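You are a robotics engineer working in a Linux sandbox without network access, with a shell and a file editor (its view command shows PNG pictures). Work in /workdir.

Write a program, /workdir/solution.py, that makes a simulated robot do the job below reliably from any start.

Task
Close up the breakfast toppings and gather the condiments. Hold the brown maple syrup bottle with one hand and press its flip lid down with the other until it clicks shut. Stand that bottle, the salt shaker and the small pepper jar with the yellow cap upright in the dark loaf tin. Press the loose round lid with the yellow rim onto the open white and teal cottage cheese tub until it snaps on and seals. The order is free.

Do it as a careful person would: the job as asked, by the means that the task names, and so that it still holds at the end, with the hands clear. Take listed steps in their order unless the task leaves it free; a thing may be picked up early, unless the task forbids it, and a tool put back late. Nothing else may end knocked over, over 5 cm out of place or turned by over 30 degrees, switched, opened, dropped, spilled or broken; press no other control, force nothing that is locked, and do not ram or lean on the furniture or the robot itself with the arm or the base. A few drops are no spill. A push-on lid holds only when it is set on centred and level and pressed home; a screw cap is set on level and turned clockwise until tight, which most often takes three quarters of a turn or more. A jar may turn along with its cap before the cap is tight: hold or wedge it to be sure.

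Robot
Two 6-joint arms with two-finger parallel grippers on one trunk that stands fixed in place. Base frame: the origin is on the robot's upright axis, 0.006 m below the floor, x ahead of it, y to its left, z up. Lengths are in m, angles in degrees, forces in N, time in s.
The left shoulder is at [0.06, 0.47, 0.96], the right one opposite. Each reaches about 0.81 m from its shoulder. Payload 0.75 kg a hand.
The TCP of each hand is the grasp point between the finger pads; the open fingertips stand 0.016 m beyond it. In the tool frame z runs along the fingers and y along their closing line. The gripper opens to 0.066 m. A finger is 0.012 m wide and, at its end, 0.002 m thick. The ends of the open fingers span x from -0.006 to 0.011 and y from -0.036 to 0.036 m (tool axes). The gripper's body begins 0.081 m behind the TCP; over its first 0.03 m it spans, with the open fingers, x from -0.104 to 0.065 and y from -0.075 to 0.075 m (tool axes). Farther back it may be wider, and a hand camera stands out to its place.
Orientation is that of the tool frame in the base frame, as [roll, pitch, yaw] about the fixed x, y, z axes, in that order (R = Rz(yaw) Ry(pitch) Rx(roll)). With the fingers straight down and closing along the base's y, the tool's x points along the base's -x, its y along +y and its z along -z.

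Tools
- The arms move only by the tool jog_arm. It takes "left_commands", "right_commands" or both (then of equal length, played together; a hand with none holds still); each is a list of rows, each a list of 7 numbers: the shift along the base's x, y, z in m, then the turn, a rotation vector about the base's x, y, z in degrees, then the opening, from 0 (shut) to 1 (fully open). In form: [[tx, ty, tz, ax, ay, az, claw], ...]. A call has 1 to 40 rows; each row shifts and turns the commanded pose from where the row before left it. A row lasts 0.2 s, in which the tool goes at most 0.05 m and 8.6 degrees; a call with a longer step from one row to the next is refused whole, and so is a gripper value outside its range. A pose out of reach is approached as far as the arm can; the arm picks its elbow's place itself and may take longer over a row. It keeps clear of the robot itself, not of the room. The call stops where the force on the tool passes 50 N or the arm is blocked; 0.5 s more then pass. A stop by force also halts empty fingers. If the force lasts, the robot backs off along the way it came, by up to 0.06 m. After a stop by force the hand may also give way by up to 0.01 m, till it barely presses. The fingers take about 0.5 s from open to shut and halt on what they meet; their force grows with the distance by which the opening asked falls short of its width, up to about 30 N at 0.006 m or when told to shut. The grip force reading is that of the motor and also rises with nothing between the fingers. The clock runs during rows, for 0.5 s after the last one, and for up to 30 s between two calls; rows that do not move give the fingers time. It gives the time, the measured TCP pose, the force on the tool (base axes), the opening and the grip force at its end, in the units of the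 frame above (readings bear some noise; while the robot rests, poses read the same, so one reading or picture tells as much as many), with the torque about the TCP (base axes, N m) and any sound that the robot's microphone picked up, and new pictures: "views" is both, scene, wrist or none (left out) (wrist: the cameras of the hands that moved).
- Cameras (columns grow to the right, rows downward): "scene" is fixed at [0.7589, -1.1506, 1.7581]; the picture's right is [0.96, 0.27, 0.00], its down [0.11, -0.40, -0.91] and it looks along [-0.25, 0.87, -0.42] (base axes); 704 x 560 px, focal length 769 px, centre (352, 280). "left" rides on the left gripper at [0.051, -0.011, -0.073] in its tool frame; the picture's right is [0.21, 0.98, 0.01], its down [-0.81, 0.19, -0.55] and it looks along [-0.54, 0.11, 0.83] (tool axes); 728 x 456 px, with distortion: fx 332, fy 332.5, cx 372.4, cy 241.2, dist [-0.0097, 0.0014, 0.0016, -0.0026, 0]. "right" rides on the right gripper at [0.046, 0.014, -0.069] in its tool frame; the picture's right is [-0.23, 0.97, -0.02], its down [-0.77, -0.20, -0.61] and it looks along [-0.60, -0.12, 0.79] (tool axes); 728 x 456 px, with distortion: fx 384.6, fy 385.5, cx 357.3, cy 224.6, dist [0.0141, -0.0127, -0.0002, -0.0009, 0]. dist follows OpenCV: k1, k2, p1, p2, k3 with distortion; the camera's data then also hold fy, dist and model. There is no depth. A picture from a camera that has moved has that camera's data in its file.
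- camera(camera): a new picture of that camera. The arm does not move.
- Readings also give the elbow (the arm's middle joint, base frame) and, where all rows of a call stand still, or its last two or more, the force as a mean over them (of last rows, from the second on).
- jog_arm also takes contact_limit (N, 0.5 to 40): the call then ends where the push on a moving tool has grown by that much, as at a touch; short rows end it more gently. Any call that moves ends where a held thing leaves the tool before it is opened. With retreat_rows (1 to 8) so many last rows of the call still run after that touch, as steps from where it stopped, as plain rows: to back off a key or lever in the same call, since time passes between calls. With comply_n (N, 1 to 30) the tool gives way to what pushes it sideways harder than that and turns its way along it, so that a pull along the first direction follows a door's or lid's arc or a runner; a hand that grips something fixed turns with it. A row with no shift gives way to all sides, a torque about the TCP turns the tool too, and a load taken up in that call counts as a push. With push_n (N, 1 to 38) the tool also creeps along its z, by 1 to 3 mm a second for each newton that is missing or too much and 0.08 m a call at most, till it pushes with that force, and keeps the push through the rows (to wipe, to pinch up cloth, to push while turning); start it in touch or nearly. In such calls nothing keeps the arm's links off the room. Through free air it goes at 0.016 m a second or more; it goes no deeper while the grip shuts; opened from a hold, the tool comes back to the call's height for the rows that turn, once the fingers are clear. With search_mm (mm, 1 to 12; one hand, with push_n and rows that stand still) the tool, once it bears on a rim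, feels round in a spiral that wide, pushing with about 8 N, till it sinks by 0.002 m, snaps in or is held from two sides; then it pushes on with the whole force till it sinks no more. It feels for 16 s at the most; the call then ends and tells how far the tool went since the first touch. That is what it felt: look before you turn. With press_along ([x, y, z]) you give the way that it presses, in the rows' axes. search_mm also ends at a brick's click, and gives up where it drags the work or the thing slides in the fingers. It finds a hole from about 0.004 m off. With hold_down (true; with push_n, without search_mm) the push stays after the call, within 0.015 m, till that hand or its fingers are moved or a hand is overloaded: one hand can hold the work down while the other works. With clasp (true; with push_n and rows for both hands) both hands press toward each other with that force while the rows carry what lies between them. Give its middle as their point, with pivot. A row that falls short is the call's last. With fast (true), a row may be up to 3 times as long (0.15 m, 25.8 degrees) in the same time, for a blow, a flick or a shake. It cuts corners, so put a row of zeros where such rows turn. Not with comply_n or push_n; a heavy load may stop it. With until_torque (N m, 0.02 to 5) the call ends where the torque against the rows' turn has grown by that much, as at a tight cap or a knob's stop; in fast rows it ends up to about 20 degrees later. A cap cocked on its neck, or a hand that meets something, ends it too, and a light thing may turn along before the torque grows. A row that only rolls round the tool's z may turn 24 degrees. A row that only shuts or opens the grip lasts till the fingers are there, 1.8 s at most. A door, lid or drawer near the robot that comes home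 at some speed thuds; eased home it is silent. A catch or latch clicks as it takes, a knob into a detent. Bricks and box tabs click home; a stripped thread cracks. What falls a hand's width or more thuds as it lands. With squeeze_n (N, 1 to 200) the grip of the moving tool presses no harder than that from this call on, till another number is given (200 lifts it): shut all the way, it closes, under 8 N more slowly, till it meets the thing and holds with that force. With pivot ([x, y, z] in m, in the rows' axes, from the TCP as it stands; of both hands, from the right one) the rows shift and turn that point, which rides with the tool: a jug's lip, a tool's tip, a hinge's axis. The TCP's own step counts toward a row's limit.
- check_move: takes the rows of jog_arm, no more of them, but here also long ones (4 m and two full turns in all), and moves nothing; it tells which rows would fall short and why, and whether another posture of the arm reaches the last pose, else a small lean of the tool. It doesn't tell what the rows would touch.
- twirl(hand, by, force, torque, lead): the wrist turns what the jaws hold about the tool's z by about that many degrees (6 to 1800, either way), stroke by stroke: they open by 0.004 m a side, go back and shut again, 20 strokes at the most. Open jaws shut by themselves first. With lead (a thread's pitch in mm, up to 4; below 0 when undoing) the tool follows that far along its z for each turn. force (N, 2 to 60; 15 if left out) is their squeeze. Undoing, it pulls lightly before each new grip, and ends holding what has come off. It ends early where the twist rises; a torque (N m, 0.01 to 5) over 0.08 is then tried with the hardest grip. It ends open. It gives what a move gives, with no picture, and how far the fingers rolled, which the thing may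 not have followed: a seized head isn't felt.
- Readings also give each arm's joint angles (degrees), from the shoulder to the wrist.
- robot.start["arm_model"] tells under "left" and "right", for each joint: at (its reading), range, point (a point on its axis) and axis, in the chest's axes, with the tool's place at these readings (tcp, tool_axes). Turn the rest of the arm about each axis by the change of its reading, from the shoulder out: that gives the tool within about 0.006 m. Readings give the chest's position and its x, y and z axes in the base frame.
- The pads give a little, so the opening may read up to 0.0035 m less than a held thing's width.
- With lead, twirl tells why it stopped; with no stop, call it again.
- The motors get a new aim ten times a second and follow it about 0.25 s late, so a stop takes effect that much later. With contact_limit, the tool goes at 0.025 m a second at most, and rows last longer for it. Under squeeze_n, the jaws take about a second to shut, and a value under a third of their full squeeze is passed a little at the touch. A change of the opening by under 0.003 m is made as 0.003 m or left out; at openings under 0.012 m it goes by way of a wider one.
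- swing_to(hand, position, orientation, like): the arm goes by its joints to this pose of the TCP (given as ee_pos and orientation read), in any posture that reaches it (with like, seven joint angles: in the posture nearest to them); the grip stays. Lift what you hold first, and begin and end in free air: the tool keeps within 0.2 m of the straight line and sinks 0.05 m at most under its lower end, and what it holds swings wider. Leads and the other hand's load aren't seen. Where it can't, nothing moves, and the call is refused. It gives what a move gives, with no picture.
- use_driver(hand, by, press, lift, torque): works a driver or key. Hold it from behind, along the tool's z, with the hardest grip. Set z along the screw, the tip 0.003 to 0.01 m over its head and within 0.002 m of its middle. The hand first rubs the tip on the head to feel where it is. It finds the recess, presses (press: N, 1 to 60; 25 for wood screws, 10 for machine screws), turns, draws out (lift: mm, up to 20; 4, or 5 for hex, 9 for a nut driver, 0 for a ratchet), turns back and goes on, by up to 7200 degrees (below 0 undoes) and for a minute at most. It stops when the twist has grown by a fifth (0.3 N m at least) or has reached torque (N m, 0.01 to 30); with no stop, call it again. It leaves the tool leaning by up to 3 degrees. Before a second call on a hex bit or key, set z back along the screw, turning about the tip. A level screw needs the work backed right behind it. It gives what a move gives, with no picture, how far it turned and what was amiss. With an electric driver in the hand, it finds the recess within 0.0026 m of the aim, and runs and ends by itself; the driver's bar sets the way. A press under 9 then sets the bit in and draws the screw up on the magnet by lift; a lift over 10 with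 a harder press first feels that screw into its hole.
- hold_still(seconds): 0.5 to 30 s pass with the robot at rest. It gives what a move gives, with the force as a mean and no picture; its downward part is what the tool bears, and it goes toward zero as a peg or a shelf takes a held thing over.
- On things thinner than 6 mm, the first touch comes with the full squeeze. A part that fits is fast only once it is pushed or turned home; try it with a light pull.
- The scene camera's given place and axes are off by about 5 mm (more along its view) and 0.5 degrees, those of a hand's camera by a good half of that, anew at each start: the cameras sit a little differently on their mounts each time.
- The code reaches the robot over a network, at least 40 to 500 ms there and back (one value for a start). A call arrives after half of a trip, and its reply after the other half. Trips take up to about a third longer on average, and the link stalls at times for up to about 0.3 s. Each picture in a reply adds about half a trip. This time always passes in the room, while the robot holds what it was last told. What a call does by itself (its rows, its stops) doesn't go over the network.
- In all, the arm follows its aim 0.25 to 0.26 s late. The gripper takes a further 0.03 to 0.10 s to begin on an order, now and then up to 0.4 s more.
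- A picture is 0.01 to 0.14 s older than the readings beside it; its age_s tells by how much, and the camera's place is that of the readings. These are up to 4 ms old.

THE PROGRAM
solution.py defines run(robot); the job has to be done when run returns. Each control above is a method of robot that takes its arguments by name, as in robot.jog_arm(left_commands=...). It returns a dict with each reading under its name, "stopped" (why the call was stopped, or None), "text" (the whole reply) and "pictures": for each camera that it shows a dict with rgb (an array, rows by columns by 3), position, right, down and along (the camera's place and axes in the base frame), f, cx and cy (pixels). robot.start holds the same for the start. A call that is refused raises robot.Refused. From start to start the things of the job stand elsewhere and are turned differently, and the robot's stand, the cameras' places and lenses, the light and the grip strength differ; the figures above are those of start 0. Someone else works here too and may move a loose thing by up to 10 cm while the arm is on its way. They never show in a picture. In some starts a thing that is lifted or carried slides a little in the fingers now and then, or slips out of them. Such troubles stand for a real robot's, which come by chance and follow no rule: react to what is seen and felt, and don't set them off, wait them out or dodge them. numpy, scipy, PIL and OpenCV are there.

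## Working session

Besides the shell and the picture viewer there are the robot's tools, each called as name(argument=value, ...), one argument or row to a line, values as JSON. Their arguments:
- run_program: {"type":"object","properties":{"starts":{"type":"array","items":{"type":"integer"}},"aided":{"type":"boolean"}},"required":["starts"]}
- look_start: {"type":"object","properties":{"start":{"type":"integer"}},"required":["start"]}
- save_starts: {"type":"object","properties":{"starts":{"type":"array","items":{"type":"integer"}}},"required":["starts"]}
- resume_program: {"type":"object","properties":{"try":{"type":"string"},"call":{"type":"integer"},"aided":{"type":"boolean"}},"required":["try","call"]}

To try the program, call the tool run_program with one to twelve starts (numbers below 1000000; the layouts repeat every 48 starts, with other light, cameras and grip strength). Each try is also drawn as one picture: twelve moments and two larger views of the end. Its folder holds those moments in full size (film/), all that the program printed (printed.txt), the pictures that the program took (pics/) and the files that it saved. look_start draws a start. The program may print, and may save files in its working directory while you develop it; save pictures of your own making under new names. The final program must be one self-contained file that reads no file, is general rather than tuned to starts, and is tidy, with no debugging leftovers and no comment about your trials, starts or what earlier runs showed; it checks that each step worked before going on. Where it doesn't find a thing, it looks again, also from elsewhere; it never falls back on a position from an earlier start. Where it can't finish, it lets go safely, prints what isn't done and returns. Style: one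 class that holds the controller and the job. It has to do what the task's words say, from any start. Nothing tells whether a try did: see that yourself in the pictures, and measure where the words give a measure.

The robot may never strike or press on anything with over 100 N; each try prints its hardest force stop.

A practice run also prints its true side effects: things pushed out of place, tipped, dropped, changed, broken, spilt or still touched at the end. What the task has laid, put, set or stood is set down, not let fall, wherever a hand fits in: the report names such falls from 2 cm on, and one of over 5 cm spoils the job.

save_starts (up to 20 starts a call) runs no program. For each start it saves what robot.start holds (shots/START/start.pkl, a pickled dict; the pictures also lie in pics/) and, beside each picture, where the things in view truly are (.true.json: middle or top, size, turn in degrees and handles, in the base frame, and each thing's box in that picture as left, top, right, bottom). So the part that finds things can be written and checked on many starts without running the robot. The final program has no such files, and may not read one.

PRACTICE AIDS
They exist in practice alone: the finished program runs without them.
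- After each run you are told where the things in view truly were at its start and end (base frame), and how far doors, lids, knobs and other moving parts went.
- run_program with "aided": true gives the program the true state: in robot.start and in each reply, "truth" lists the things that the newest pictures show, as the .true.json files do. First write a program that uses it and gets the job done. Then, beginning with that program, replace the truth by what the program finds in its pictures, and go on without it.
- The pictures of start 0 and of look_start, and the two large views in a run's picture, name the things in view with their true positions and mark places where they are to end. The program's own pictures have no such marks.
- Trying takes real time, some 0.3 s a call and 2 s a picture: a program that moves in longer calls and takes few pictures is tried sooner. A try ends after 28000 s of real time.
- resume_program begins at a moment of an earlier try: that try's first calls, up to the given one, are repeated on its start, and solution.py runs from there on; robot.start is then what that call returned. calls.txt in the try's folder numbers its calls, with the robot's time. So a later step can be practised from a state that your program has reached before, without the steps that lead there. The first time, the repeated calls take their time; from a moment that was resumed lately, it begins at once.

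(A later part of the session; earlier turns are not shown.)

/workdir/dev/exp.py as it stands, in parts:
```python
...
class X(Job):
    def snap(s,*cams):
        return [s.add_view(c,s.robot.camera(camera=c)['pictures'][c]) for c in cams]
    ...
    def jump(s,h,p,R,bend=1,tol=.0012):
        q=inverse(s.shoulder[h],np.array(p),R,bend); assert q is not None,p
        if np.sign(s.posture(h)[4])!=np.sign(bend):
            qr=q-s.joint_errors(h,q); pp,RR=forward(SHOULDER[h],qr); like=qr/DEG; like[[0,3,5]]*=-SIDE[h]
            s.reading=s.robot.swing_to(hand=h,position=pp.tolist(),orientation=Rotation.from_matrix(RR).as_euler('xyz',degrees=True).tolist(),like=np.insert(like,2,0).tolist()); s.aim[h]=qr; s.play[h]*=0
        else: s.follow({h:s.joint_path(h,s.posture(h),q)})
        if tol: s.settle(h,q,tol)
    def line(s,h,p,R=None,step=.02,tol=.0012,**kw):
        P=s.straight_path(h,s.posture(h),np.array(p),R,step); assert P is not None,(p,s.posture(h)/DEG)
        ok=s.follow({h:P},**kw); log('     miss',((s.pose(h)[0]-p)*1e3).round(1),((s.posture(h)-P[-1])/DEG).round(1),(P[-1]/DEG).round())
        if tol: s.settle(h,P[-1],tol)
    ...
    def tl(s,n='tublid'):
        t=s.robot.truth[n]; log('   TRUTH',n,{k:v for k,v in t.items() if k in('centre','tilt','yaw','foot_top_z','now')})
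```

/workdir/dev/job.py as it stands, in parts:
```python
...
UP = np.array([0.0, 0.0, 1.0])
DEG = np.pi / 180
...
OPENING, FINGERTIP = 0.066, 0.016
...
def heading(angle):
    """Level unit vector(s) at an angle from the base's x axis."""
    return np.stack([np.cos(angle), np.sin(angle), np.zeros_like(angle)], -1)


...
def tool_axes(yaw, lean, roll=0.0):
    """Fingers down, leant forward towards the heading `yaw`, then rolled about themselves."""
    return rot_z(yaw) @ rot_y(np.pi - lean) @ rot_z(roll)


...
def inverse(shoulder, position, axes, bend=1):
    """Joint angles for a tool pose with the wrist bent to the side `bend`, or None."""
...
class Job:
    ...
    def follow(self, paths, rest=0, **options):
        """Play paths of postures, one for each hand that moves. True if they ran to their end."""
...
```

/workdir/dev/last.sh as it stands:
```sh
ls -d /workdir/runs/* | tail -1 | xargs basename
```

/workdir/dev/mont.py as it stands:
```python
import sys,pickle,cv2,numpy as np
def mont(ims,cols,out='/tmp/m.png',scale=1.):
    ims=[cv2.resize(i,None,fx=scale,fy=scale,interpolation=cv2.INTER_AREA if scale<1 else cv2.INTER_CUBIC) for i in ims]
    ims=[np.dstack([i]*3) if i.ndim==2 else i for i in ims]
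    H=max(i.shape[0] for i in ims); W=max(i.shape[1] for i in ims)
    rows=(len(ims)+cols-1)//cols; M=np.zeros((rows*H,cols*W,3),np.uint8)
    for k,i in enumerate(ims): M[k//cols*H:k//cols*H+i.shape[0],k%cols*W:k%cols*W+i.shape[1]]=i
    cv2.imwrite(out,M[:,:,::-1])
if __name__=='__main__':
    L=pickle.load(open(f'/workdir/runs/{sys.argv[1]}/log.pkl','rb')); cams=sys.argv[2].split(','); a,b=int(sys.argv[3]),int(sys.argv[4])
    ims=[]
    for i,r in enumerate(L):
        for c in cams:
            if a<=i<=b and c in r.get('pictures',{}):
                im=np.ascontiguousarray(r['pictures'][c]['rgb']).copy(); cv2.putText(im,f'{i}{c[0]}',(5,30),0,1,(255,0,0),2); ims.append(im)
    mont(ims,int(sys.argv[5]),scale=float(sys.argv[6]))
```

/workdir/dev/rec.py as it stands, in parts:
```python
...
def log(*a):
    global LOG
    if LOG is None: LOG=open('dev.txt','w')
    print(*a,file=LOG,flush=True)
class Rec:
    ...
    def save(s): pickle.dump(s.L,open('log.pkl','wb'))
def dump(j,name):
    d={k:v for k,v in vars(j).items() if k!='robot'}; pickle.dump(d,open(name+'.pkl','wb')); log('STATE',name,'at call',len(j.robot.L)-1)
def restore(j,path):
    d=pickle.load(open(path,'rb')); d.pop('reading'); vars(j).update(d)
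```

View /tmp/m.png

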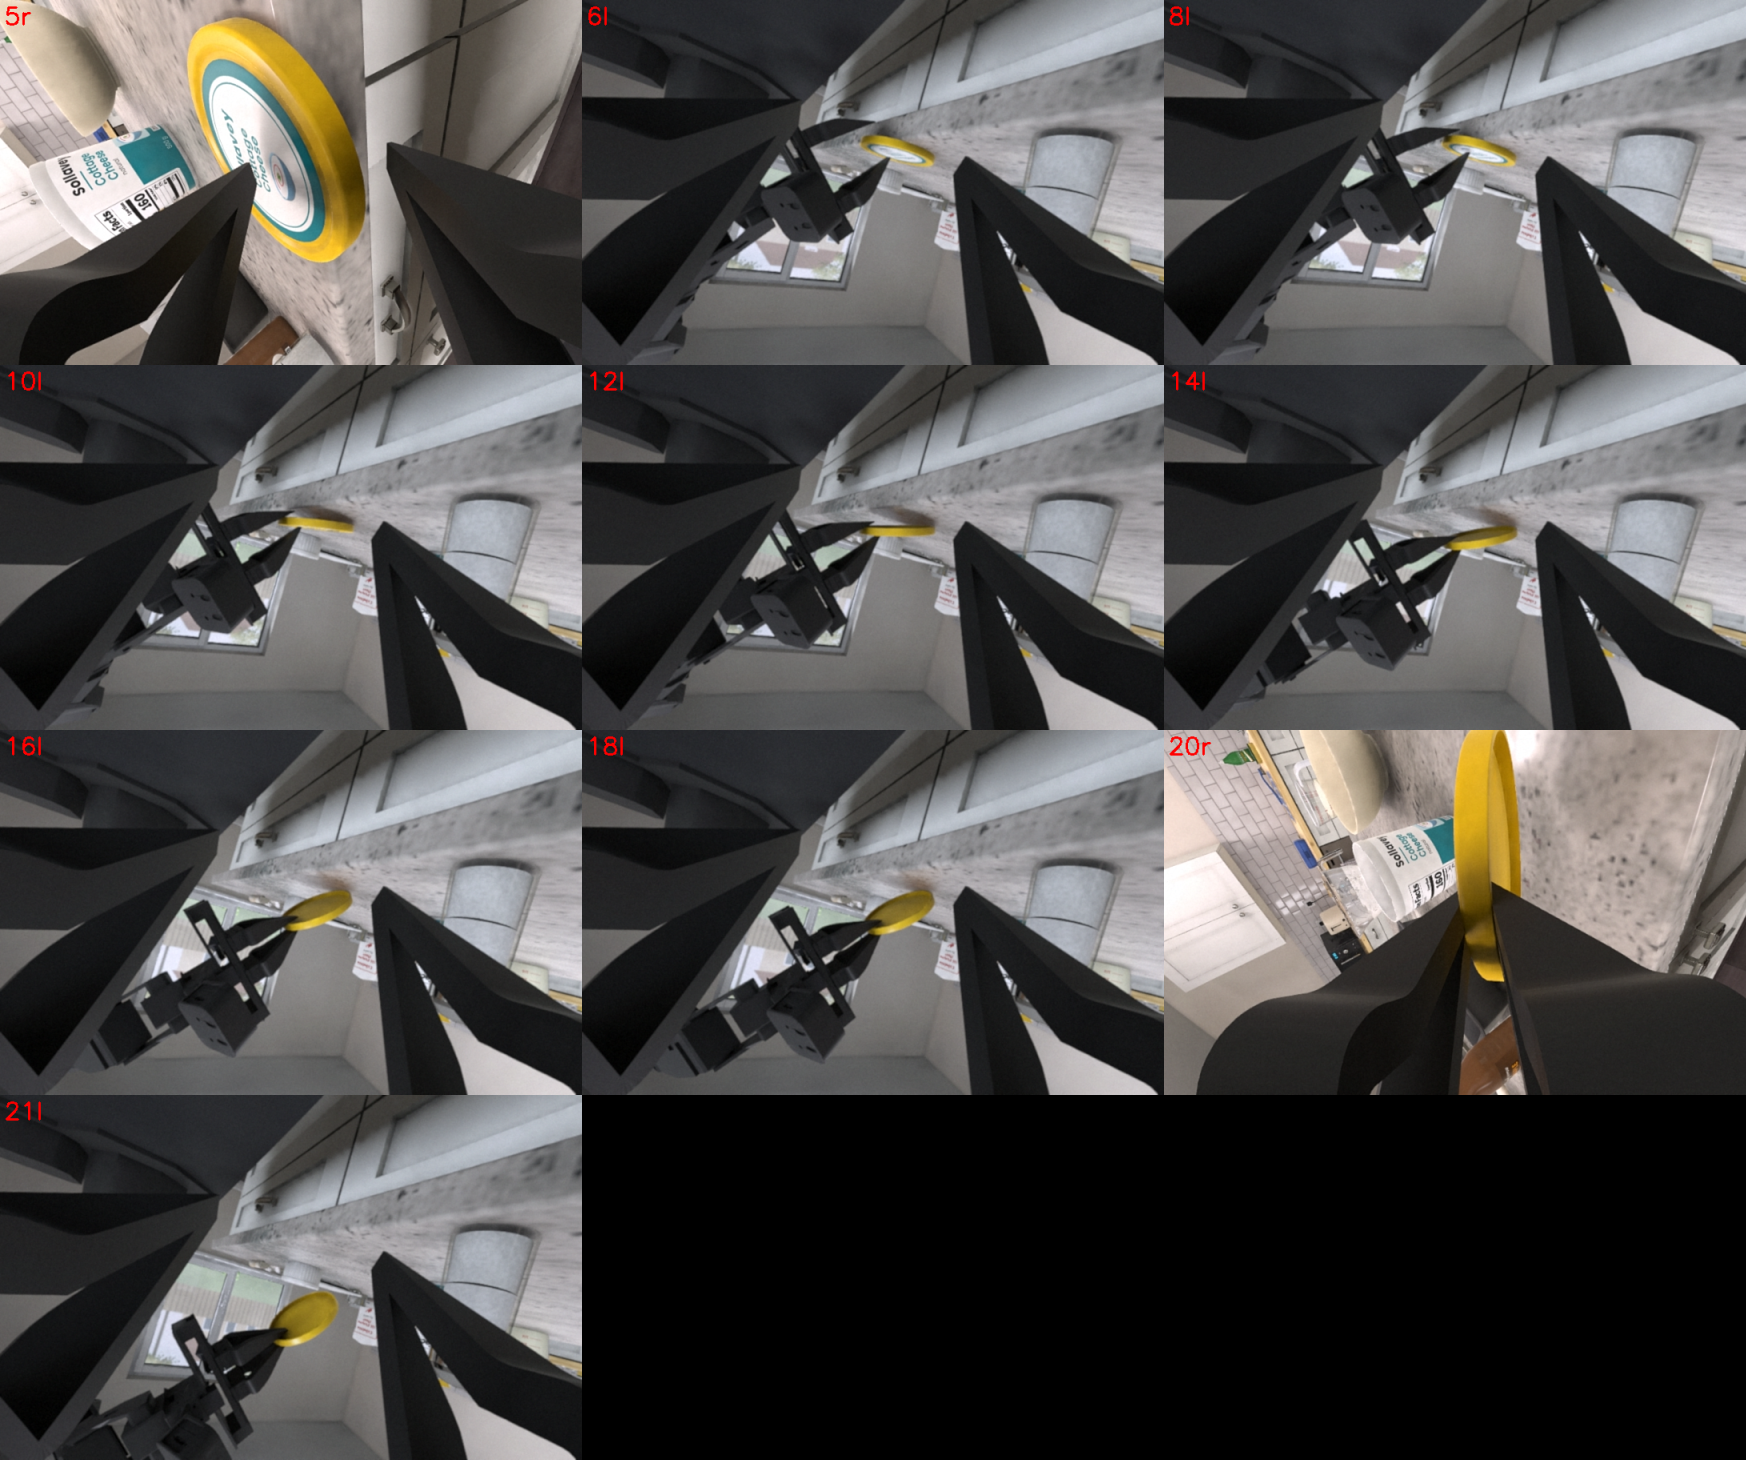

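```bash
cd /workdir; tail -1 runs/011_start1/calls.txt; cat > solution.py <<'EOF'
import sys
sys.path.insert(0,'/workdir/dev')
from exp import *
def run(robot):
    r=Rec(robot); j=X(r); restore(j,'/workdir/runs/011_start1/s3.pkl')
    try:
        h='right'; D=2*j.R; t=.01; yaw=0; u=heading(yaw); sh=np.array([.0035,-.004,-.0035])
        j.jump('left',[.2,.1,1.25],tool_axes(-75*DEG,70*DEG,0),tol=0)
        j.jump('left',[.47,.05,1.25],tool_axes(-70*DEG,60*DEG,0),tol=0)
        j.jump('left',[.5,-.03,1.1],tool_axes(-80*DEG,45*DEG,0),tol=0) if inverse(j.shoulder['left'],np.array([.5,-.03,1.1]),tool_axes(-80*DEG,45*DEG,0)) is not None and 0 else j.jump('left',[.46,.0,1.17],tool_axes(-70*DEG,45*DEG,0),tol=0)
        top=np.array([.484,-.208,1.002])+sh
        al=70*DEG; e=.018
        def pose(th,slack=0):
            psi=np.pi/2-al-th; w=(t+e*np.sin(psi))/np.cos(psi)+slack
            R=tool_axes(yaw,al,-90*DEG); zt=R[:,2]; n=u*np.cos(al)+UP*np.sin(al)
            E=top-UP*.003+u*(D/2+.004-D*np.cos(th))+UP*D*np.sin(th)
            return E+zt*(e-FINGERTIP)+n*w/2,R,w
        def rel():
            j.snap('scene'); j.tl(); j.tl('dairy tub'); p,R=j.pose(h); log('   in hand',(np.array(r.truth['tublid']['centre'])+sh-p)@R)
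        p,R,w=pose(30*DEG); rel()
        j.line(h,j.pose(h)[0]+UP*.1,tol=0)
        j.jump(h,p+UP*.05,R,tol=0); j.snap(h,'left'); rel()
        j.line(h,p,R,step=.01); j.snap(h,'left'); rel()
        for th,sl in ((24,.002),(16,.004),(9,.006)):
            p,R,w=pose(th*DEG,sl); j.opening[h]=w
            j.line(h,p,R,step=.01,tol=0); j.snap(h); rel()
        j.line(h,p-u*.012,R,step=.005,tol=0); j.snap(h); rel()
        j.line(h,p-u*.04,R,step=.005,tol=0); j.snap(h,'left'); rel()
        dump(j,'s4')
    finally: r.save()
EOF

```

```text
49 74.8 s camera
```

resume_program(
  try="011_start1",
  call=49,
  aided=true,
)

```text
start 1: the program ran to its end; ended at 98 s after 32 calls; force stops 0; side effects: yoghurt/cap is still touched; picture: runs/012_start1/film.png
truly, at the start (base frame, m): maple flavor bottle middle [0.359, 0.012, 0.975], turned -98.0 degrees; maple flavor bottle flip lid middle [0.395, 0.007, 1.073], turned to 137.3 degrees (shut 0.0, open 150.0); spice jar middle [0.48, 0.266, 0.94], turned -63.0 degrees; salt shaker middle [0.287, -0.074, 0.937], turned 20.0 degrees; dairy tub middle [0.484, -0.208, 0.945], turned -16.0 degrees; flour ramekin middle [0.411, -0.506, 0.913], turned -67.0 degrees; rolling pin middle [0.37, 0.603, 0.918], turned -58.0 degrees; lid middle [0.48, 0.266, 0.986], turned -63.0 degrees; lid middle [0.35, -0.267, 0.894], turned -95.0 degrees; pastry blender middle [0.428, -0.773, 0.902], turned -91.0 degrees
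truly, at the end (base frame, m): maple flavor bottle middle [0.359, 0.012, 0.975], turned -98.0 degrees; maple flavor bottle flip lid middle [0.395, 0.007, 1.073], turned to 137.3 degrees (shut 0.0, open 150.0); spice jar middle [0.48, 0.266, 0.94], turned -63.0 degrees; salt shaker middle [0.287, -0.074, 0.937], turned 20.0 degrees; dairy tub middle [0.454, -0.213, 0.945], turned -20.0 degrees; lid middle [0.455, -0.213, 1.009], turned -100.0 degrees; loaf tin middle [0.543, 0.039, 0.925], turned 158.0 degrees; cereal bowl middle [0.666, -0.309, 0.927], turned -89.0 degrees; lid middle [0.48, 0.266, 0.986], turned -63.0 degrees; flour ramekin middle [0.411, -0.506, 0.913], turned -67.0 degrees; island middle drawer middle [0.505, 0.032, 0.745], slid to 0.0 (shut 0.0, open 0.413)
truly, parts that move: maple flavor bottle flip lid turns from 0 (shut) to 150 (open) degrees: 137.3 at the start, 137.3 to 137.3 on the way, 137.3 at the end; island middle drawer slides from 0 (shut) to 413 (open) mm: 0 at the start, 0 to 0 on the way, 0 at the end; island right drawer slides from 0 (shut) to 413 (open) mm: 0 at the start, 0 to 0 on the way, 0 at the end
```

```bash
cd /workdir/dev; R=$(./last.sh); cut -c1-160 ../runs/$R/dev.txt; python3 mont.py $R left,right 1 100 3 .8
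```

```text
  #1 78.0 jog_arm _run_code/jump l11 [0.1949, 0.1027, 1.2513] F[1.3, -4.2, -5.5] w0.0659 0.2  
  #2 80.4 jog_arm _run_code/jump l8 [0.4682, 0.0555, 1.2418] F[-18.7, 12.5, -15.4] w0.0659 0.0  
  #3 81.6 jog_arm _run_code/jump l3 [0.4592, 0.0114, 1.168] F[-17.8, 15.8, -13.5] w0.0659 0.0  
   TRUTH tublid {'centre': [0.295, -0.269, 0.985], 'yaw': -93.0, 'tilt': 50, 'foot_top_z': [0.94, 1.03]}
   TRUTH dairy tub {'centre': [0.484, -0.208, 0.945], 'yaw': -16.0, 'tilt': 0, 'foot_top_z': [0.889, 1.002]}
   in hand [0.0009 0.0084 0.0437]
  #5 83.5 jog_arm _run_code/line r6 [0.2672, -0.2713, 1.1125] F[0.6, 1.0, -7.7] w0.0055 27.7  
     miss [ 0.7  1.2 -0.8] [ 0.1  0.2  0.1 -0.3 -0.3  0.1] [ 74. -29. 119. -48.  78. -10.]
  #6 85.4 jog_arm _run_code/jump r6 [0.4569, -0.2141, 1.0896] F[-9.0, -9.4, -2.8] w0.0055 28.3  
   TRUTH tublid {'centre': [0.492, -0.206, 1.073], 'yaw': -94.0, 'tilt': 30, 'foot_top_z': [1.041, 1.105]}
   TRUTH dairy tub {'centre': [0.484, -0.208, 0.945], 'yaw': -16.0, 'tilt': 0, 'foot_top_z': [0.889, 1.002]}
   in hand [-0.0003  0.0064  0.0436]
  #10 87.5 jog_arm _run_code/line r5 [0.4584, -0.2164, 1.0494] F[0.0, 2.7, 5.0] w0.0057 27.8  
     miss [0.1 0.7 1.7] [-0.1 -0.2  0.1 -0.3 -0.5  0.1] [ 51.   1. 116. -88.  47.  20.]
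  #11 88.3 jog_arm line/settle r1 [0.4593, -0.2176, 1.0466] F[1.3, -1.0, 4.5] w0.0057 27.3  
  #12 89.1 jog_arm line/settle r1 [0.4578, -0.2168, 1.0458] F[1.6, 0.6, -8.6] w0.0057 27.6  
  #13 89.9 jog_arm line/settle r1 [0.4583, -0.2166, 1.0481] F[2.4, -0.1, -7.0] w0.0057 27.9  
   TRUTH tublid {'centre': [0.492, -0.208, 1.031], 'yaw': -94.0, 'tilt': 29, 'foot_top_z': [1.0, 1.062]}
   TRUTH dairy tub {'centre': [0.484, -0.208, 0.945], 'yaw': -16.0, 'tilt': 0, 'foot_top_z': [0.889, 1.002]}
   in hand [0.0004 0.0077 0.0431]
  #17 91.6 jog_arm _run_code/line r1 [0.4545, -0.2181, 1.0418] F[1.3, 1.2, 5.2] w0.0106 0.0  
     miss [ 0.  -0.6  1.6] [-0.1 -0.2  0.1 -0.1 -0.   0.1] [ 52.   2. 118. -89.  48.  22.]
   TRUTH tublid {'centre': [0.494, -0.208, 1.02], 'yaw': -93.0, 'tilt': 29, 'foot_top_z': [0.989, 1.051]}
   TRUTH dairy tub {'centre': [0.484, -0.208, 0.945], 'yaw': -16.0, 'tilt': 0, 'foot_top_z': [0.889, 1.002]}
   in hand [-0.0005  0.0096  0.0502]
  #20 92.9 jog_arm _run_code/line r2 [0.4502, -0.2177, 1.0303] F[1.8, 0.7, 6.4] w0.0158 0.0  
     miss [ 0.5 -0.3  1. ] [-0.1 -0.1 -0.2  0.6 -0.1 -0.7] [ 52.   2. 119. -91.  48.  25.]
   TRUTH tublid {'centre': [0.493, -0.208, 1.013], 'yaw': -94.0, 'tilt': 20, 'foot_top_z': [0.99, 1.036]}
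   TRUTH dairy tub {'centre': [0.484, -0.208, 0.945], 'yaw': -16.0, 'tilt': 0, 'foot_top_z': [0.889, 1.002]}
   in hand [-0.0004  0.0039  0.0511]
  #23 94.2 jog_arm _run_code/line r2 [0.4486, -0.218, 1.0188] F[2.6, 0.6, 5.8] w0.0198 0.2  
     miss [-0.1  0.  -1.1] [-0.1  0.   0.4 -1.  -0.2  1.1] [ 52.   3. 120. -93.  48.  28.]
   TRUTH tublid {'centre': [0.492, -0.208, 1.007], 'yaw': -94.0, 'tilt': 11, 'foot_top_z': [0.993, 1.021]}
   TRUTH dairy tub {'centre': [0.484, -0.208, 0.945], 'yaw': -16.0, 'tilt': 0, 'foot_top_z': [0.889, 1.002]}
   in hand [ 0.0003 -0.0019  0.0505]
  #26 95.7 jog_arm _run_code/line r3 [0.4368, -0.2183, 1.0191] F[8.5, 7.3, -5.2] w0.0196 0.1  
     miss [ 0.3 -0.4 -1. ] [-0.1  0.1 -0.   0.1 -0.  -0.5] [ 54.   2. 122. -92.  50.  28.]
   TRUTH tublid {'centre': [0.481, -0.209, 1.008], 'yaw': -95.0, 'tilt': 10, 'foot_top_z': [0.994, 1.021]}
   TRUTH dairy tub {'centre': [0.48, -0.209, 0.945], 'yaw': -16.0, 'tilt': 0, 'foot_top_z': [0.889, 1.002]}
   in hand [ 0.0005 -0.0033  0.0507]
  #29 97.8 jog_arm _run_code/line r6 [0.4094, -0.2174, 1.0213] F[11.3, 11.7, -4.5] w0.0196 0.0  
     miss [ 1.  -0.   2.2] [-0.1 -0.  -0.3 -0.   0.2 -0.3] [ 58.  -1. 125. -90.  53.  29.]
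   TRUTH tublid {'centre': [0.455, -0.213, 1.009], 'yaw': -100.0, 'tilt': 11, 'foot_top_z': [0.993, 1.025]}
   TRUTH dairy tub {'centre': [0.454, -0.213, 0.945], 'yaw': -20.0, 'tilt': 0, 'foot_top_z': [0.889, 1.002]}
   in hand [ 0.0048 -0.0013  0.0526]
STATE s4 at call 32
```

View /tmp/m.png

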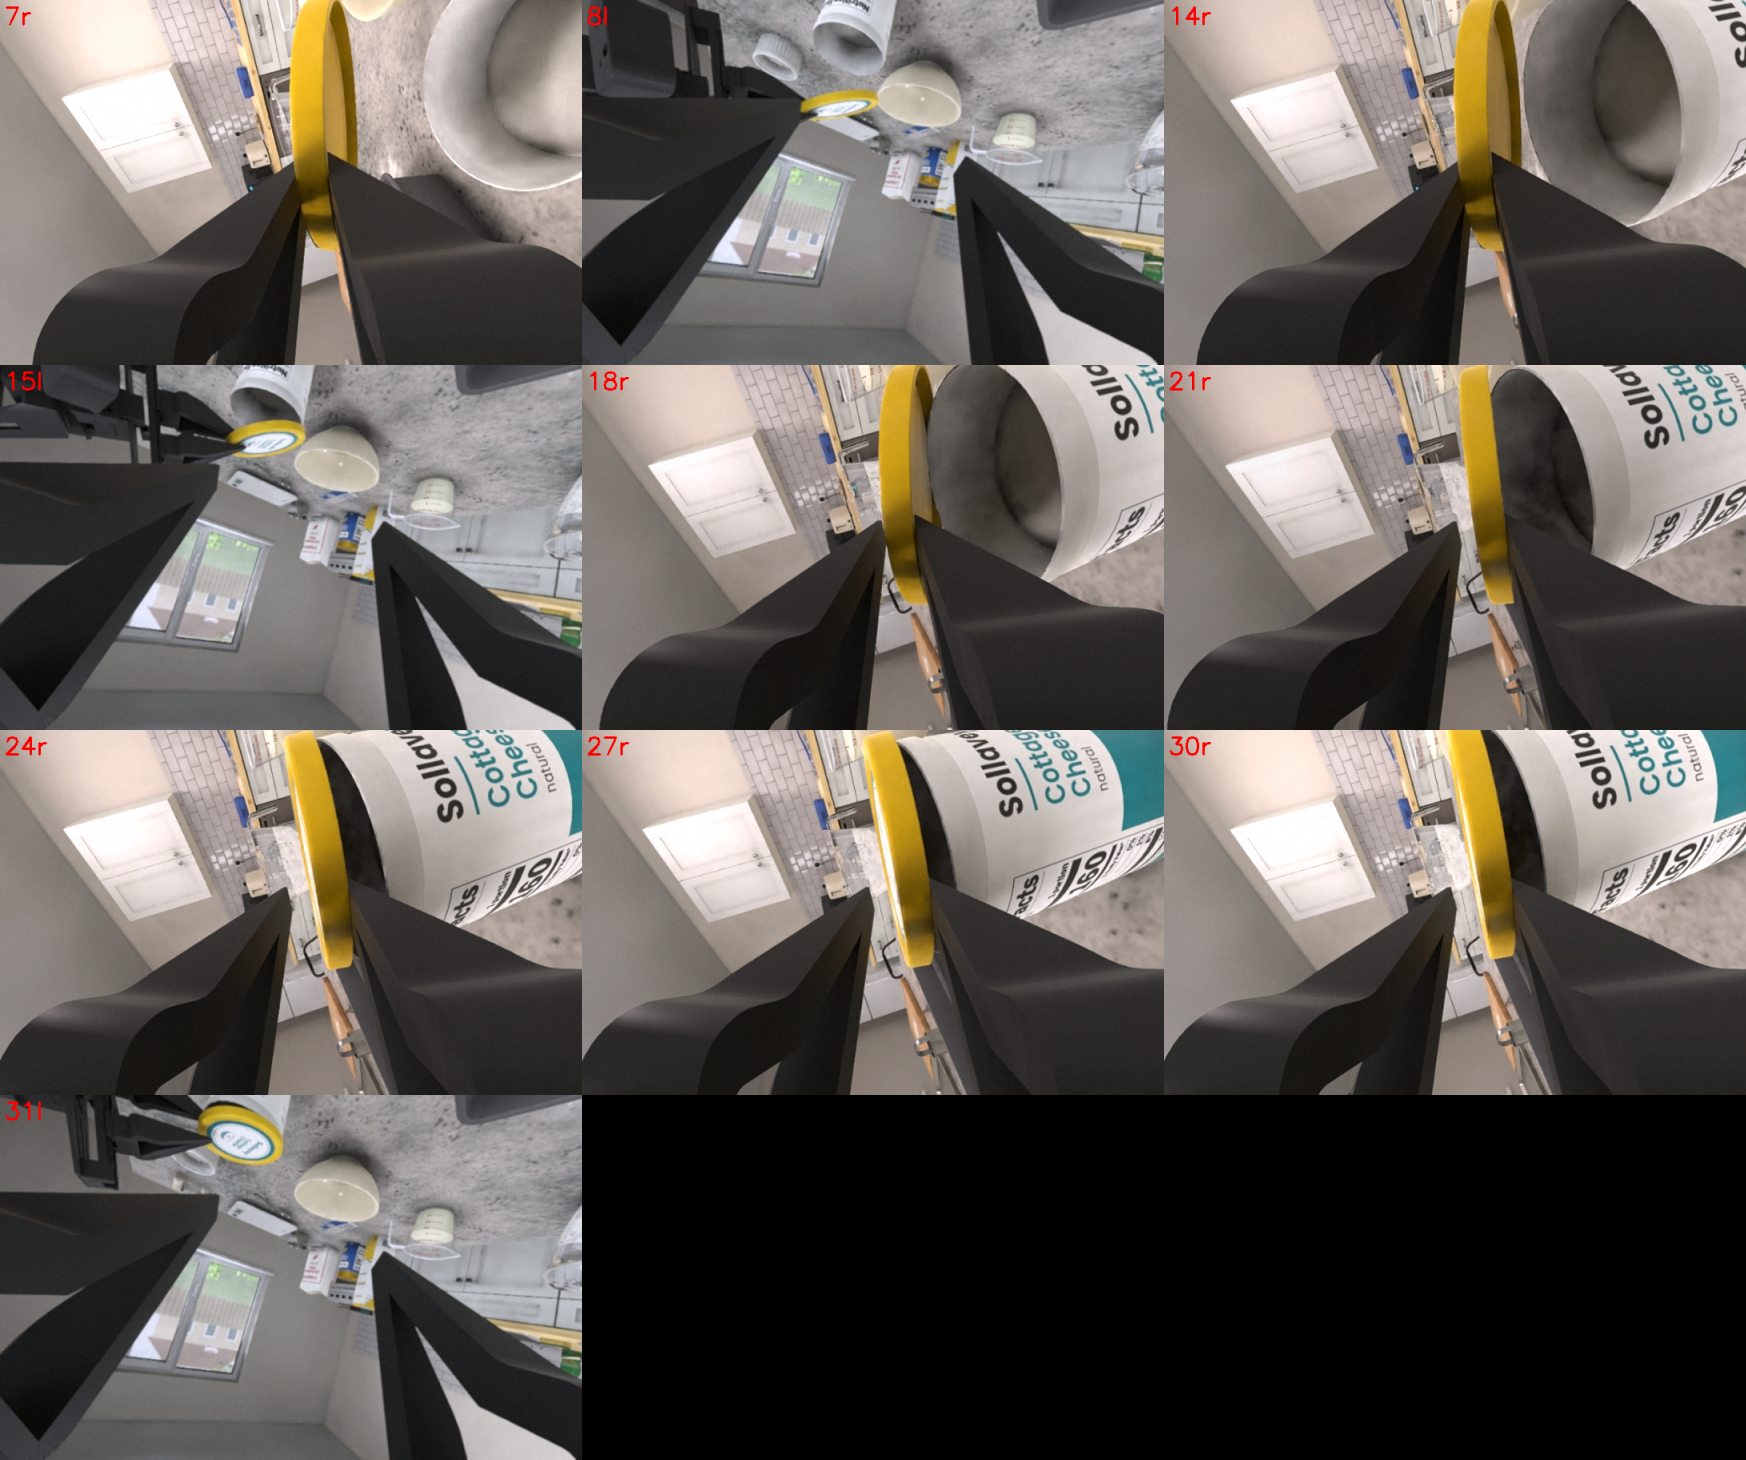

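```bash
cd /workdir; cat > solution.py <<'EOF'
import sys
sys.path.insert(0,'/workdir/dev')
from exp import *
def run(robot):
    r=Rec(robot); j=X(r); restore(j,'/workdir/runs/011_start1/s3.pkl')
    try:
        h='right'; D=2*j.R; t=.01; yaw=0; u=heading(yaw); sh=np.array([.0035,-.004,-.0035])
        top=np.array([.484,-.208,1.002])+sh
        al=70*DEG; e=.018
        def pose(th,slack=0):
            psi=np.pi/2-al-th; w=(t+e*np.sin(psi))/np.cos(psi)+slack
            R=tool_axes(yaw,al,-90*DEG); zt=R[:,2]; n=u*np.cos(al)+UP*np.sin(al)
            E=top-UP*.003+u*(D/2+.004-D*np.cos(th))+UP*D*np.sin(th)
            return E+zt*(e-FINGERTIP)+n*w/2,R,w
        def rel():
            j.snap(h); p,R=j.pose(h); l=r.truth['tublid']; tb=r.truth['dairy tub']
            tip=p+R[:,2]*FINGERTIP-R[:,1]*np.sign(R[2,1])*j.reading[h+'_width']/2
            log('   in hand',(np.array(l['centre'])+sh-p)@R,'lid-tub',np.array(l['centre'])-[*tb['centre'][:2],1.002],l['tilt'],'tub',tb['centre'],'tip',tip-top)
        p,R,w=pose(30*DEG)
        j.line(h,j.pose(h)[0]+UP*.1,tol=0)
        j.jump(h,p+UP*.05,R,tol=0); j.line(h,p-UP*.005-u*.003,R,step=.01); rel()
        for th,sl in ((24,.002),(16,.004),(9,.008)):
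            p,R,w=pose(th*DEG,sl); j.opening[h]=w
            j.line(h,p,R,step=.01,tol=0); rel()
        dump(j,'s4')
        for a,du in ((60,.010),(50,.007),(40,.004),(30,0),(30,-.005),(30,-.01),(30,-.02)):
            w=j.opening[h]=min(.02+(70-a)*.001,.06); R=tool_axes(yaw,a*DEG,-90*DEG); n=u*np.cos(a*DEG)+UP*np.sin(a*DEG)
            tip=top+u*(-.0465+du)+UP*.005
            j.line(h,tip-R[:,2]*FINGERTIP+n*w/2,R,step=.01,tol=0); rel()
        dump(j,'s5')
    finally: r.save()
EOF

```

```text
(no output)
```

resume_program(
  try="011_start1",
  call=49,
  aided=true,
)

```text
start 1: the program ran to its end; ended at 95 s after 25 calls; force stops 0; side effects: none; picture: runs/013_start1/film.png
truly, at the start (base frame, m): maple flavor bottle middle [0.359, 0.012, 0.975], turned -98.0 degrees; maple flavor bottle flip lid middle [0.395, 0.007, 1.073], turned to 137.3 degrees (shut 0.0, open 150.0); spice jar middle [0.48, 0.266, 0.94], turned -63.0 degrees; salt shaker middle [0.287, -0.074, 0.937], turned 20.0 degrees; dairy tub middle [0.484, -0.208, 0.945], turned -16.0 degrees; flour ramekin middle [0.411, -0.506, 0.913], turned -67.0 degrees; rolling pin middle [0.37, 0.603, 0.918], turned -58.0 degrees; lid middle [0.48, 0.266, 0.986], turned -63.0 degrees; lid middle [0.35, -0.267, 0.894], turned -95.0 degrees; pastry blender middle [0.428, -0.773, 0.902], turned -91.0 degrees
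truly, at the end (base frame, m): maple flavor bottle middle [0.359, 0.012, 0.975], turned -98.0 degrees; maple flavor bottle flip lid middle [0.395, 0.007, 1.073], turned to 137.3 degrees (shut 0.0, open 150.0); spice jar middle [0.48, 0.266, 0.94], turned -63.0 degrees; salt shaker middle [0.287, -0.074, 0.937], turned 20.0 degrees; dairy tub middle [0.483, -0.209, 0.945], turned -16.0 degrees; lid middle [0.488, -0.209, 1.005], turned -95.0 degrees; cereal bowl middle [0.666, -0.309, 0.927], turned -89.0 degrees; loaf tin middle [0.543, 0.039, 0.925], turned 158.0 degrees; flour ramekin middle [0.411, -0.506, 0.913], turned -67.0 degrees; island middle drawer middle [0.505, 0.032, 0.745], slid to 0.0 (shut 0.0, open 0.413)
truly, parts that move: maple flavor bottle flip lid turns from 0 (shut) to 150 (open) degrees: 137.3 at the start, 137.3 to 137.3 on the way, 137.3 at the end; island middle drawer slides from 0 (shut) to 413 (open) mm: 0 at the start, 0 to 0 on the way, 0 at the end
```

```bash
cd /workdir/dev; R=$(./last.sh); grep -v "miss\|#" ../runs/$R/dev.txt | cut -c1-160 ; python3 mont.py $R left,right 1 100 4 .6
```

```text
   in hand [0.0003 0.0062 0.0436] lid-tub [0.007 0.    0.025] 27 tub [0.484, -0.208, 0.945] tip [-0.0179  0.0003  0.0373]
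   in hand [0.     0.0064 0.0478] lid-tub [0.008 0.    0.017] 27 tub [0.484, -0.208, 0.945] tip [-0.0214  0.0001  0.0292]
   in hand [0.0004 0.0042 0.05  ] lid-tub [0.007 0.    0.011] 19 tub [0.484, -0.208, 0.945] tip [-0.0262  0.0003  0.0192]
   in hand [-0.     -0.0008  0.0494] lid-tub [0.007 0.    0.006] 11 tub [0.484, -0.208, 0.945] tip [-0.0284 -0.0001  0.0065]
STATE s4 at call 11
   in hand [ 0.0012 -0.0062  0.0482] lid-tub [0.002 0.    0.005] 9 tub [0.483, -0.209, 0.945] tip [-0.0374  0.0003  0.0028]
   in hand [ 0.0013 -0.0069  0.0472] lid-tub [0.002 0.    0.006] 11 tub [0.483, -0.209, 0.945] tip [-0.0401  0.0004  0.0056]
   in hand [ 0.0006 -0.0105  0.044 ] lid-tub [0.004 0.    0.005] 10 tub [0.483, -0.209, 0.945] tip [-0.0421 -0.0004  0.0039]
   in hand [ 0.0009 -0.0135  0.0434] lid-tub [0.005 0.    0.003] 7 tub [0.483, -0.209, 0.945] tip [-0.0472 -0.0001  0.0053]
   in hand [ 0.0001 -0.0178  0.0418] lid-tub [0.005 0.    0.003] 7 tub [0.483, -0.209, 0.945] tip [-0.0502 -0.0004  0.0021]
   in hand [ 0.0004 -0.0212  0.0486] lid-tub [0.005 0.    0.003] 7 tub [0.483, -0.209, 0.945] tip [-0.0565 -0.0006  0.0056]
   in hand [ 0.0011 -0.0295  0.054 ] lid-tub [0.005 0.    0.003] 7 tub [0.483, -0.209, 0.945] tip [-0.0664 -0.0001  0.0059]
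STATE s5 at call 25
```

View /tmp/m.png

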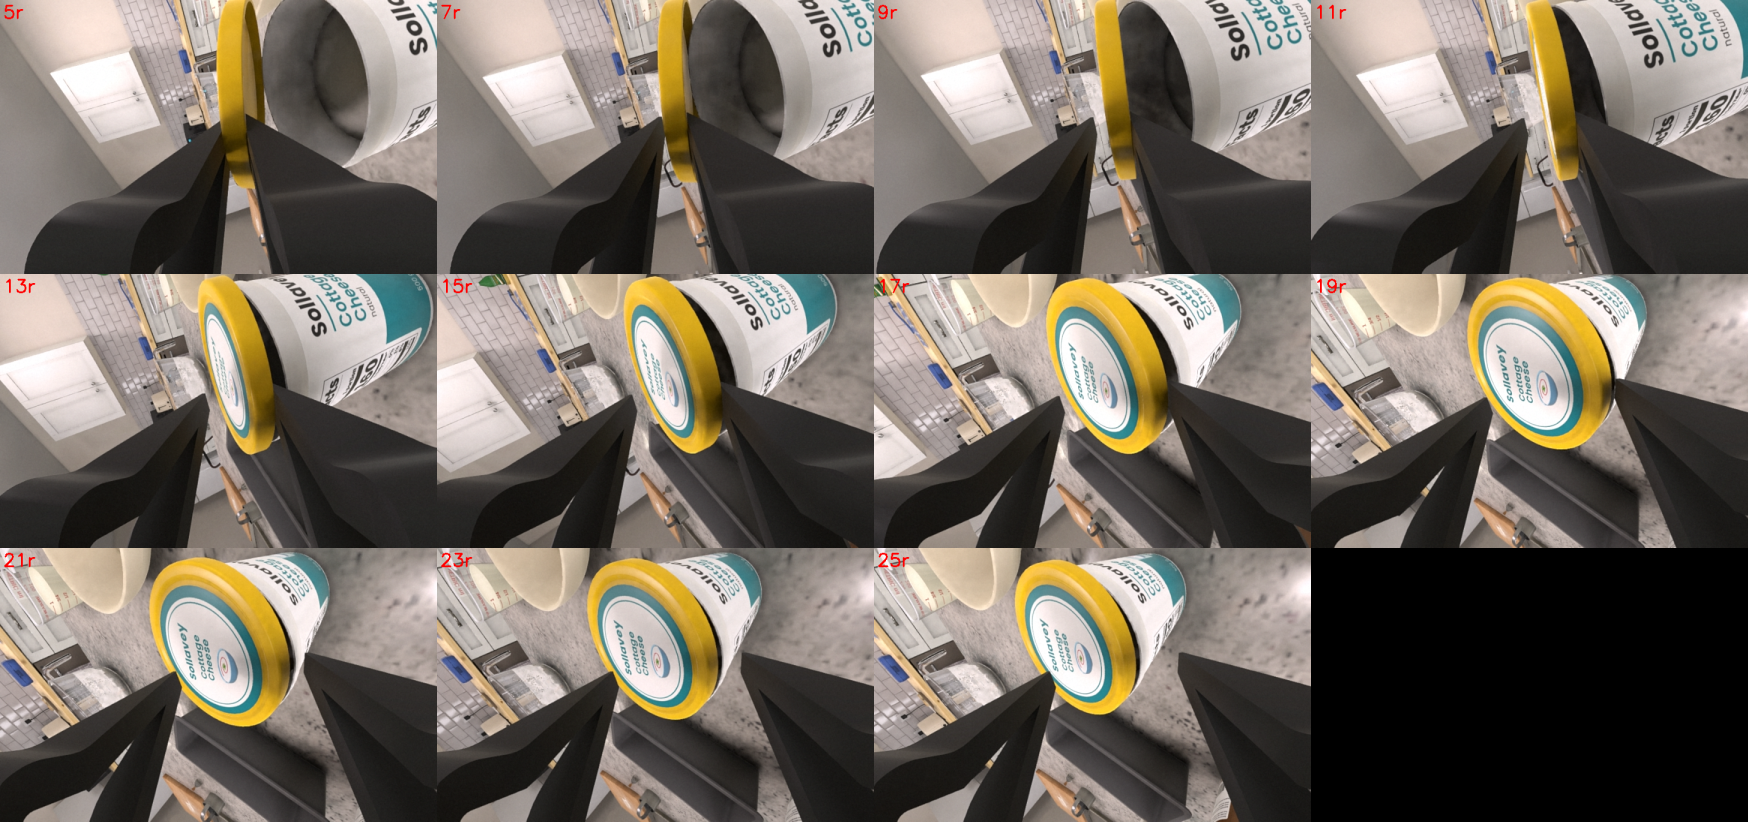

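```bash
cd /workdir; cat > solution.py <<'EOF'
import sys
sys.path.insert(0,'/workdir/dev')
from exp import *
def run(robot):
    r=Rec(robot); j=X(r); restore(j,'/workdir/runs/013_start1/s4.pkl')
    try:
        h='right'; D=2*j.R; t=.01; yaw=0; u=heading(yaw); sh=np.array([.0035,-.004,-.0035])
        top=np.array([.484,-.208,1.002])+sh
        def rel():
            j.snap(h); p,R=j.pose(h); l=r.truth['tublid']; tb=r.truth['dairy tub']
            tip=p+R[:,2]*FINGERTIP-R[:,1]*np.sign(R[2,1])*j.reading[h+'_width']/2
            log('   in hand',(np.array(l['centre'])+sh-p)@R,'lid-tub',np.array(l['centre'])-[*tb['centre'][:2],1.002],l['tilt'],'tub',tb['centre'],'tip',tip-top)
        for a,du in ((62,.008),(55,.002),(50,-.004),(46,-.01),(42,-.016),(38,-.022)):
            w=j.opening[h]=min(.02+(70-a)*.001,.06); R=tool_axes(yaw,a*DEG,-90*DEG); n=u*np.cos(a*DEG)+UP*np.sin(a*DEG)
            tip=top+u*(-.0465+du)+UP*.005
            j.line(h,tip-R[:,2]*FINGERTIP+n*w/2,R,step=.01,tol=0); rel()
        j.line(h,j.pose(h)[0]+UP*.05,tol=0)
        c=np.array(r.truth['tublid']['centre'])+sh+UP*.005
        j.opening[h]=0; R=tool_axes(0,0,-90*DEG)
        j.jump(h,c+UP*.06,R,tol=0); j.line(h,c+UP*.02); rel()
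        dump(j,'s5')
        for F in (3,10,20,30):
            j.follow({h:[]},6,push_n=F); rel()
    finally: r.save()
EOF

```

```text
(no output)
```

resume_program(
  try="013_start1",
  call=60,
  aided=true,
)

```text
start 1: the program ran to its end; ended at 109 s after 28 calls; force stops 0; side effects: yoghurt/cap is still touched; picture: runs/014_start1/film.png
truly, at the start (base frame, m): maple flavor bottle middle [0.359, 0.012, 0.975], turned -98.0 degrees; maple flavor bottle flip lid middle [0.395, 0.007, 1.073], turned to 137.3 degrees (shut 0.0, open 150.0); spice jar middle [0.48, 0.266, 0.94], turned -63.0 degrees; salt shaker middle [0.287, -0.074, 0.937], turned 20.0 degrees; dairy tub middle [0.484, -0.208, 0.945], turned -16.0 degrees; flour ramekin middle [0.411, -0.506, 0.913], turned -67.0 degrees; rolling pin middle [0.37, 0.603, 0.918], turned -58.0 degrees; lid middle [0.48, 0.266, 0.986], turned -63.0 degrees; lid middle [0.35, -0.267, 0.894], turned -95.0 degrees; pastry blender middle [0.428, -0.773, 0.902], turned -91.0 degrees
truly, at the end (base frame, m): maple flavor bottle middle [0.359, 0.012, 0.975], turned -98.0 degrees; maple flavor bottle flip lid middle [0.395, 0.007, 1.073], turned to 137.3 degrees (shut 0.0, open 150.0); spice jar middle [0.48, 0.266, 0.94], turned -63.0 degrees; salt shaker middle [0.287, -0.074, 0.937], turned 20.0 degrees; dairy tub middle [0.483, -0.209, 0.945], turned -16.0 degrees; lid middle [0.486, -0.208, 1.005], turned -96.0 degrees; cereal bowl middle [0.666, -0.309, 0.927], turned -89.0 degrees; loaf tin middle [0.543, 0.039, 0.925], turned 158.0 degrees; flour ramekin middle [0.411, -0.506, 0.913], turned -67.0 degrees; island middle drawer middle [0.505, 0.032, 0.745],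 slid to 0.0 (shut 0.0, open 0.413); butter pack middle [0.797, -0.469, 0.91], turned -88.0 degrees; plastic measuring cup middle [0.9, -0.277, 0.936], turned -124.0 degrees
truly, parts that move: maple flavor bottle flip lid turns from 0 (shut) to 150 (open) degrees: 137.3 at the start, 137.3 to 137.3 on the way, 137.3 at the end; island middle drawer slides from 0 (shut) to 413 (open) mm: 0 at the start, 0 to 0 on the way, 0 at the end
```

```bash
cd /workdir/dev; R=$(./last.sh); grep -v "miss\|#.*line" ../runs/$R/dev.txt | cut -c1-260 ; python3 mont.py $R left,right 1 100 4 .6
```

```text
   in hand [ 0.0003 -0.0055  0.0488] lid-tub [0.    0.    0.005] 9 tub [0.483, -0.209, 0.945] tip [-0.039  -0.0005  0.0031]
   in hand [ 0.0009 -0.0084  0.0515] lid-tub [0.    0.001 0.005] 9 tub [0.483, -0.209, 0.945] tip [-0.0449  0.001   0.0045]
   in hand [ 0.0015 -0.0131  0.0553] lid-tub [0.002 0.    0.004] 5 tub [0.483, -0.209, 0.945] tip [-0.0503  0.0004  0.004 ]
   in hand [ 0.0015 -0.0166  0.0589] lid-tub [0.002 0.    0.003] 5 tub [0.483, -0.209, 0.945] tip [-0.0566  0.0002  0.0053]
   in hand [ 0.0006 -0.0211  0.0613] lid-tub [0.002 0.    0.003] 5 tub [0.483, -0.209, 0.945] tip [-0.0627 -0.0003  0.0066]
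   in hand [ 0.0004 -0.0277  0.0604] lid-tub [0.002 0.    0.003] 5 tub [0.483, -0.209, 0.945] tip [-0.0686 -0.0003  0.0049]
  #14 96.2 jog_arm _run_code/jump r6 [0.484, -0.2095, 1.0679] F[-22.7, -13.6, -13.6] w0.0 21.7  
   in hand [ 0.     -0.0015  0.024 ] lid-tub [0.003 0.    0.003] 5 tub [0.483, -0.209, 0.945] tip [ 0.0005 -0.0009  0.011 ]
STATE s5 at call 20
  #21 102.6 jog_arm _run_module_as_main/_run_code r6 [0.4835, -0.2102, 1.0262] F[21.9, 13.4, 11.9] w0.0 22.3  
   in hand [-0.0002 -0.0018  0.0225] lid-tub [0.003 0.    0.003] 5 tub [0.483, -0.209, 0.945] tip [ 0.0001 -0.0011  0.0094]
  #23 104.6 jog_arm _run_module_as_main/_run_code r6 [0.4831, -0.2104, 1.0262] F[18.5, 11.0, 17.0] w0.0 21.7  
   in hand [-0.0001 -0.0007  0.023 ] lid-tub [0.002 0.    0.003] 5 tub [0.483, -0.209, 0.945] tip [ 0.     -0.0012  0.01  ]
  #25 106.5 jog_arm _run_module_as_main/_run_code r6 [0.4828, -0.2107, 1.0261] F[13.0, 8.2, 27.7] w0.0 22.6  
   in hand [ 0.0002 -0.0011  0.0228] lid-tub [0.003 0.    0.003] 5 tub [0.483, -0.209, 0.945] tip [ 0.0004 -0.001   0.0097]
  #27 108.5 jog_arm _run_module_as_main/_run_code r6 [0.4832, -0.2107, 1.0257] F[13.8, 7.8, 39.9] w0.0 21.0  
   in hand [-0.001  -0.      0.0222] lid-tub [0.003 0.001 0.003] 6 tub [0.483, -0.209, 0.945] tip [ 0.0014 -0.0012  0.0091]
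```

View /tmp/m.png

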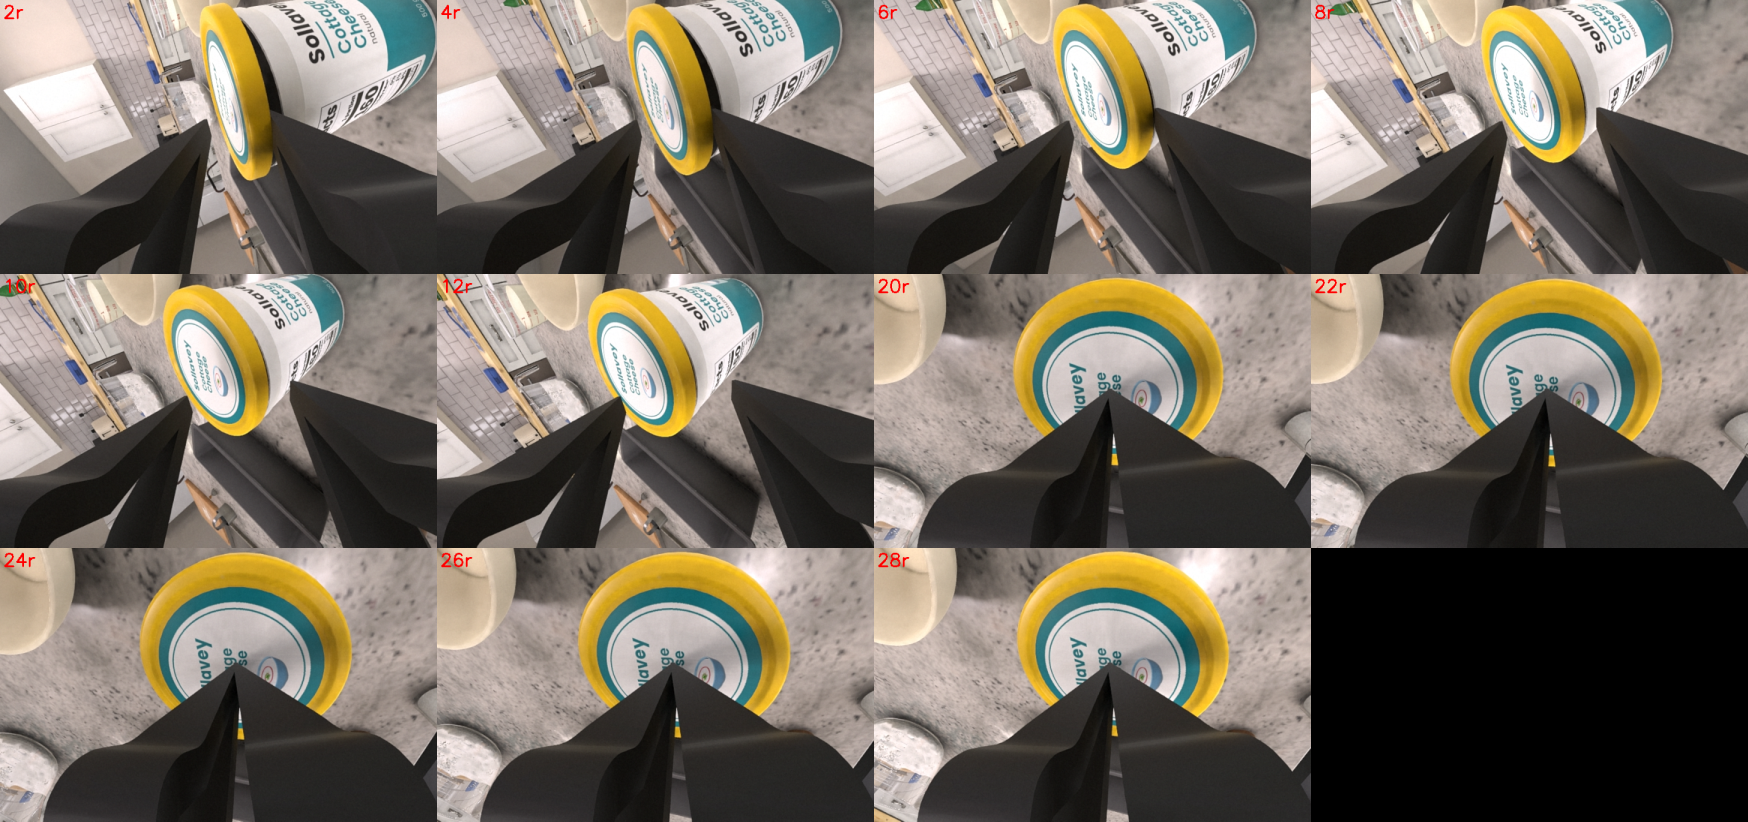

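```bash
cd /workdir; cat > solution.py <<'EOF'
import sys
sys.path.insert(0,'/workdir/dev')
from exp import *
def run(robot):
    r=Rec(robot); j=X(r); restore(j,'/workdir/runs/014_start1/s5.pkl')
    try:
        h='right'; D=2*j.R; t=.01; yaw=0; u=heading(yaw); sh=np.array([.0035,-.004,-.0035])
        top=np.array([.483,-.209,1.002])+sh
        def rel():
            j.snap(h); p,R=j.pose(h); l=r.truth['tublid']; tb=r.truth['dairy tub']
            tip=p+R[:,2]*FINGERTIP
            log('   lid-tub',np.array(l['centre'])-[*tb['centre'][:2],1.002],l['tilt'],'tub',tb['centre'],tb['tilt'],'tip',tip-top)
        R=tool_axes(0,0,-90*DEG)
        j.line(h,top+UP*.05,tol=0)
        j.line(h,top+UP*.05+u*.068,tol=0)
        j.line(h,top+UP*.012+u*.068); rel()
        for d in (.058,.055,.052,.049,.046):
            j.line(h,top+UP*.012+u*d,tol=0,step=.004); rel()
        j.line(h,top+UP*.012+u*.065,tol=0);j.line(h,top+UP*.05+u*.065,tol=0); rel()
        c=np.array(r.truth['tublid']['centre'])+sh+UP*.005
        j.line(h,c+UP*.04,tol=0); j.line(h,c+UP*.02); rel()
        dump(j,'s6')
        for F in (3,10,20,30,38):
            j.follow({h:[]},6,push_n=F); rel()
        j.line(h,c+UP*.1,tol=0); rel()
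    finally: r.save()
EOF

```

```text
(no output)
```

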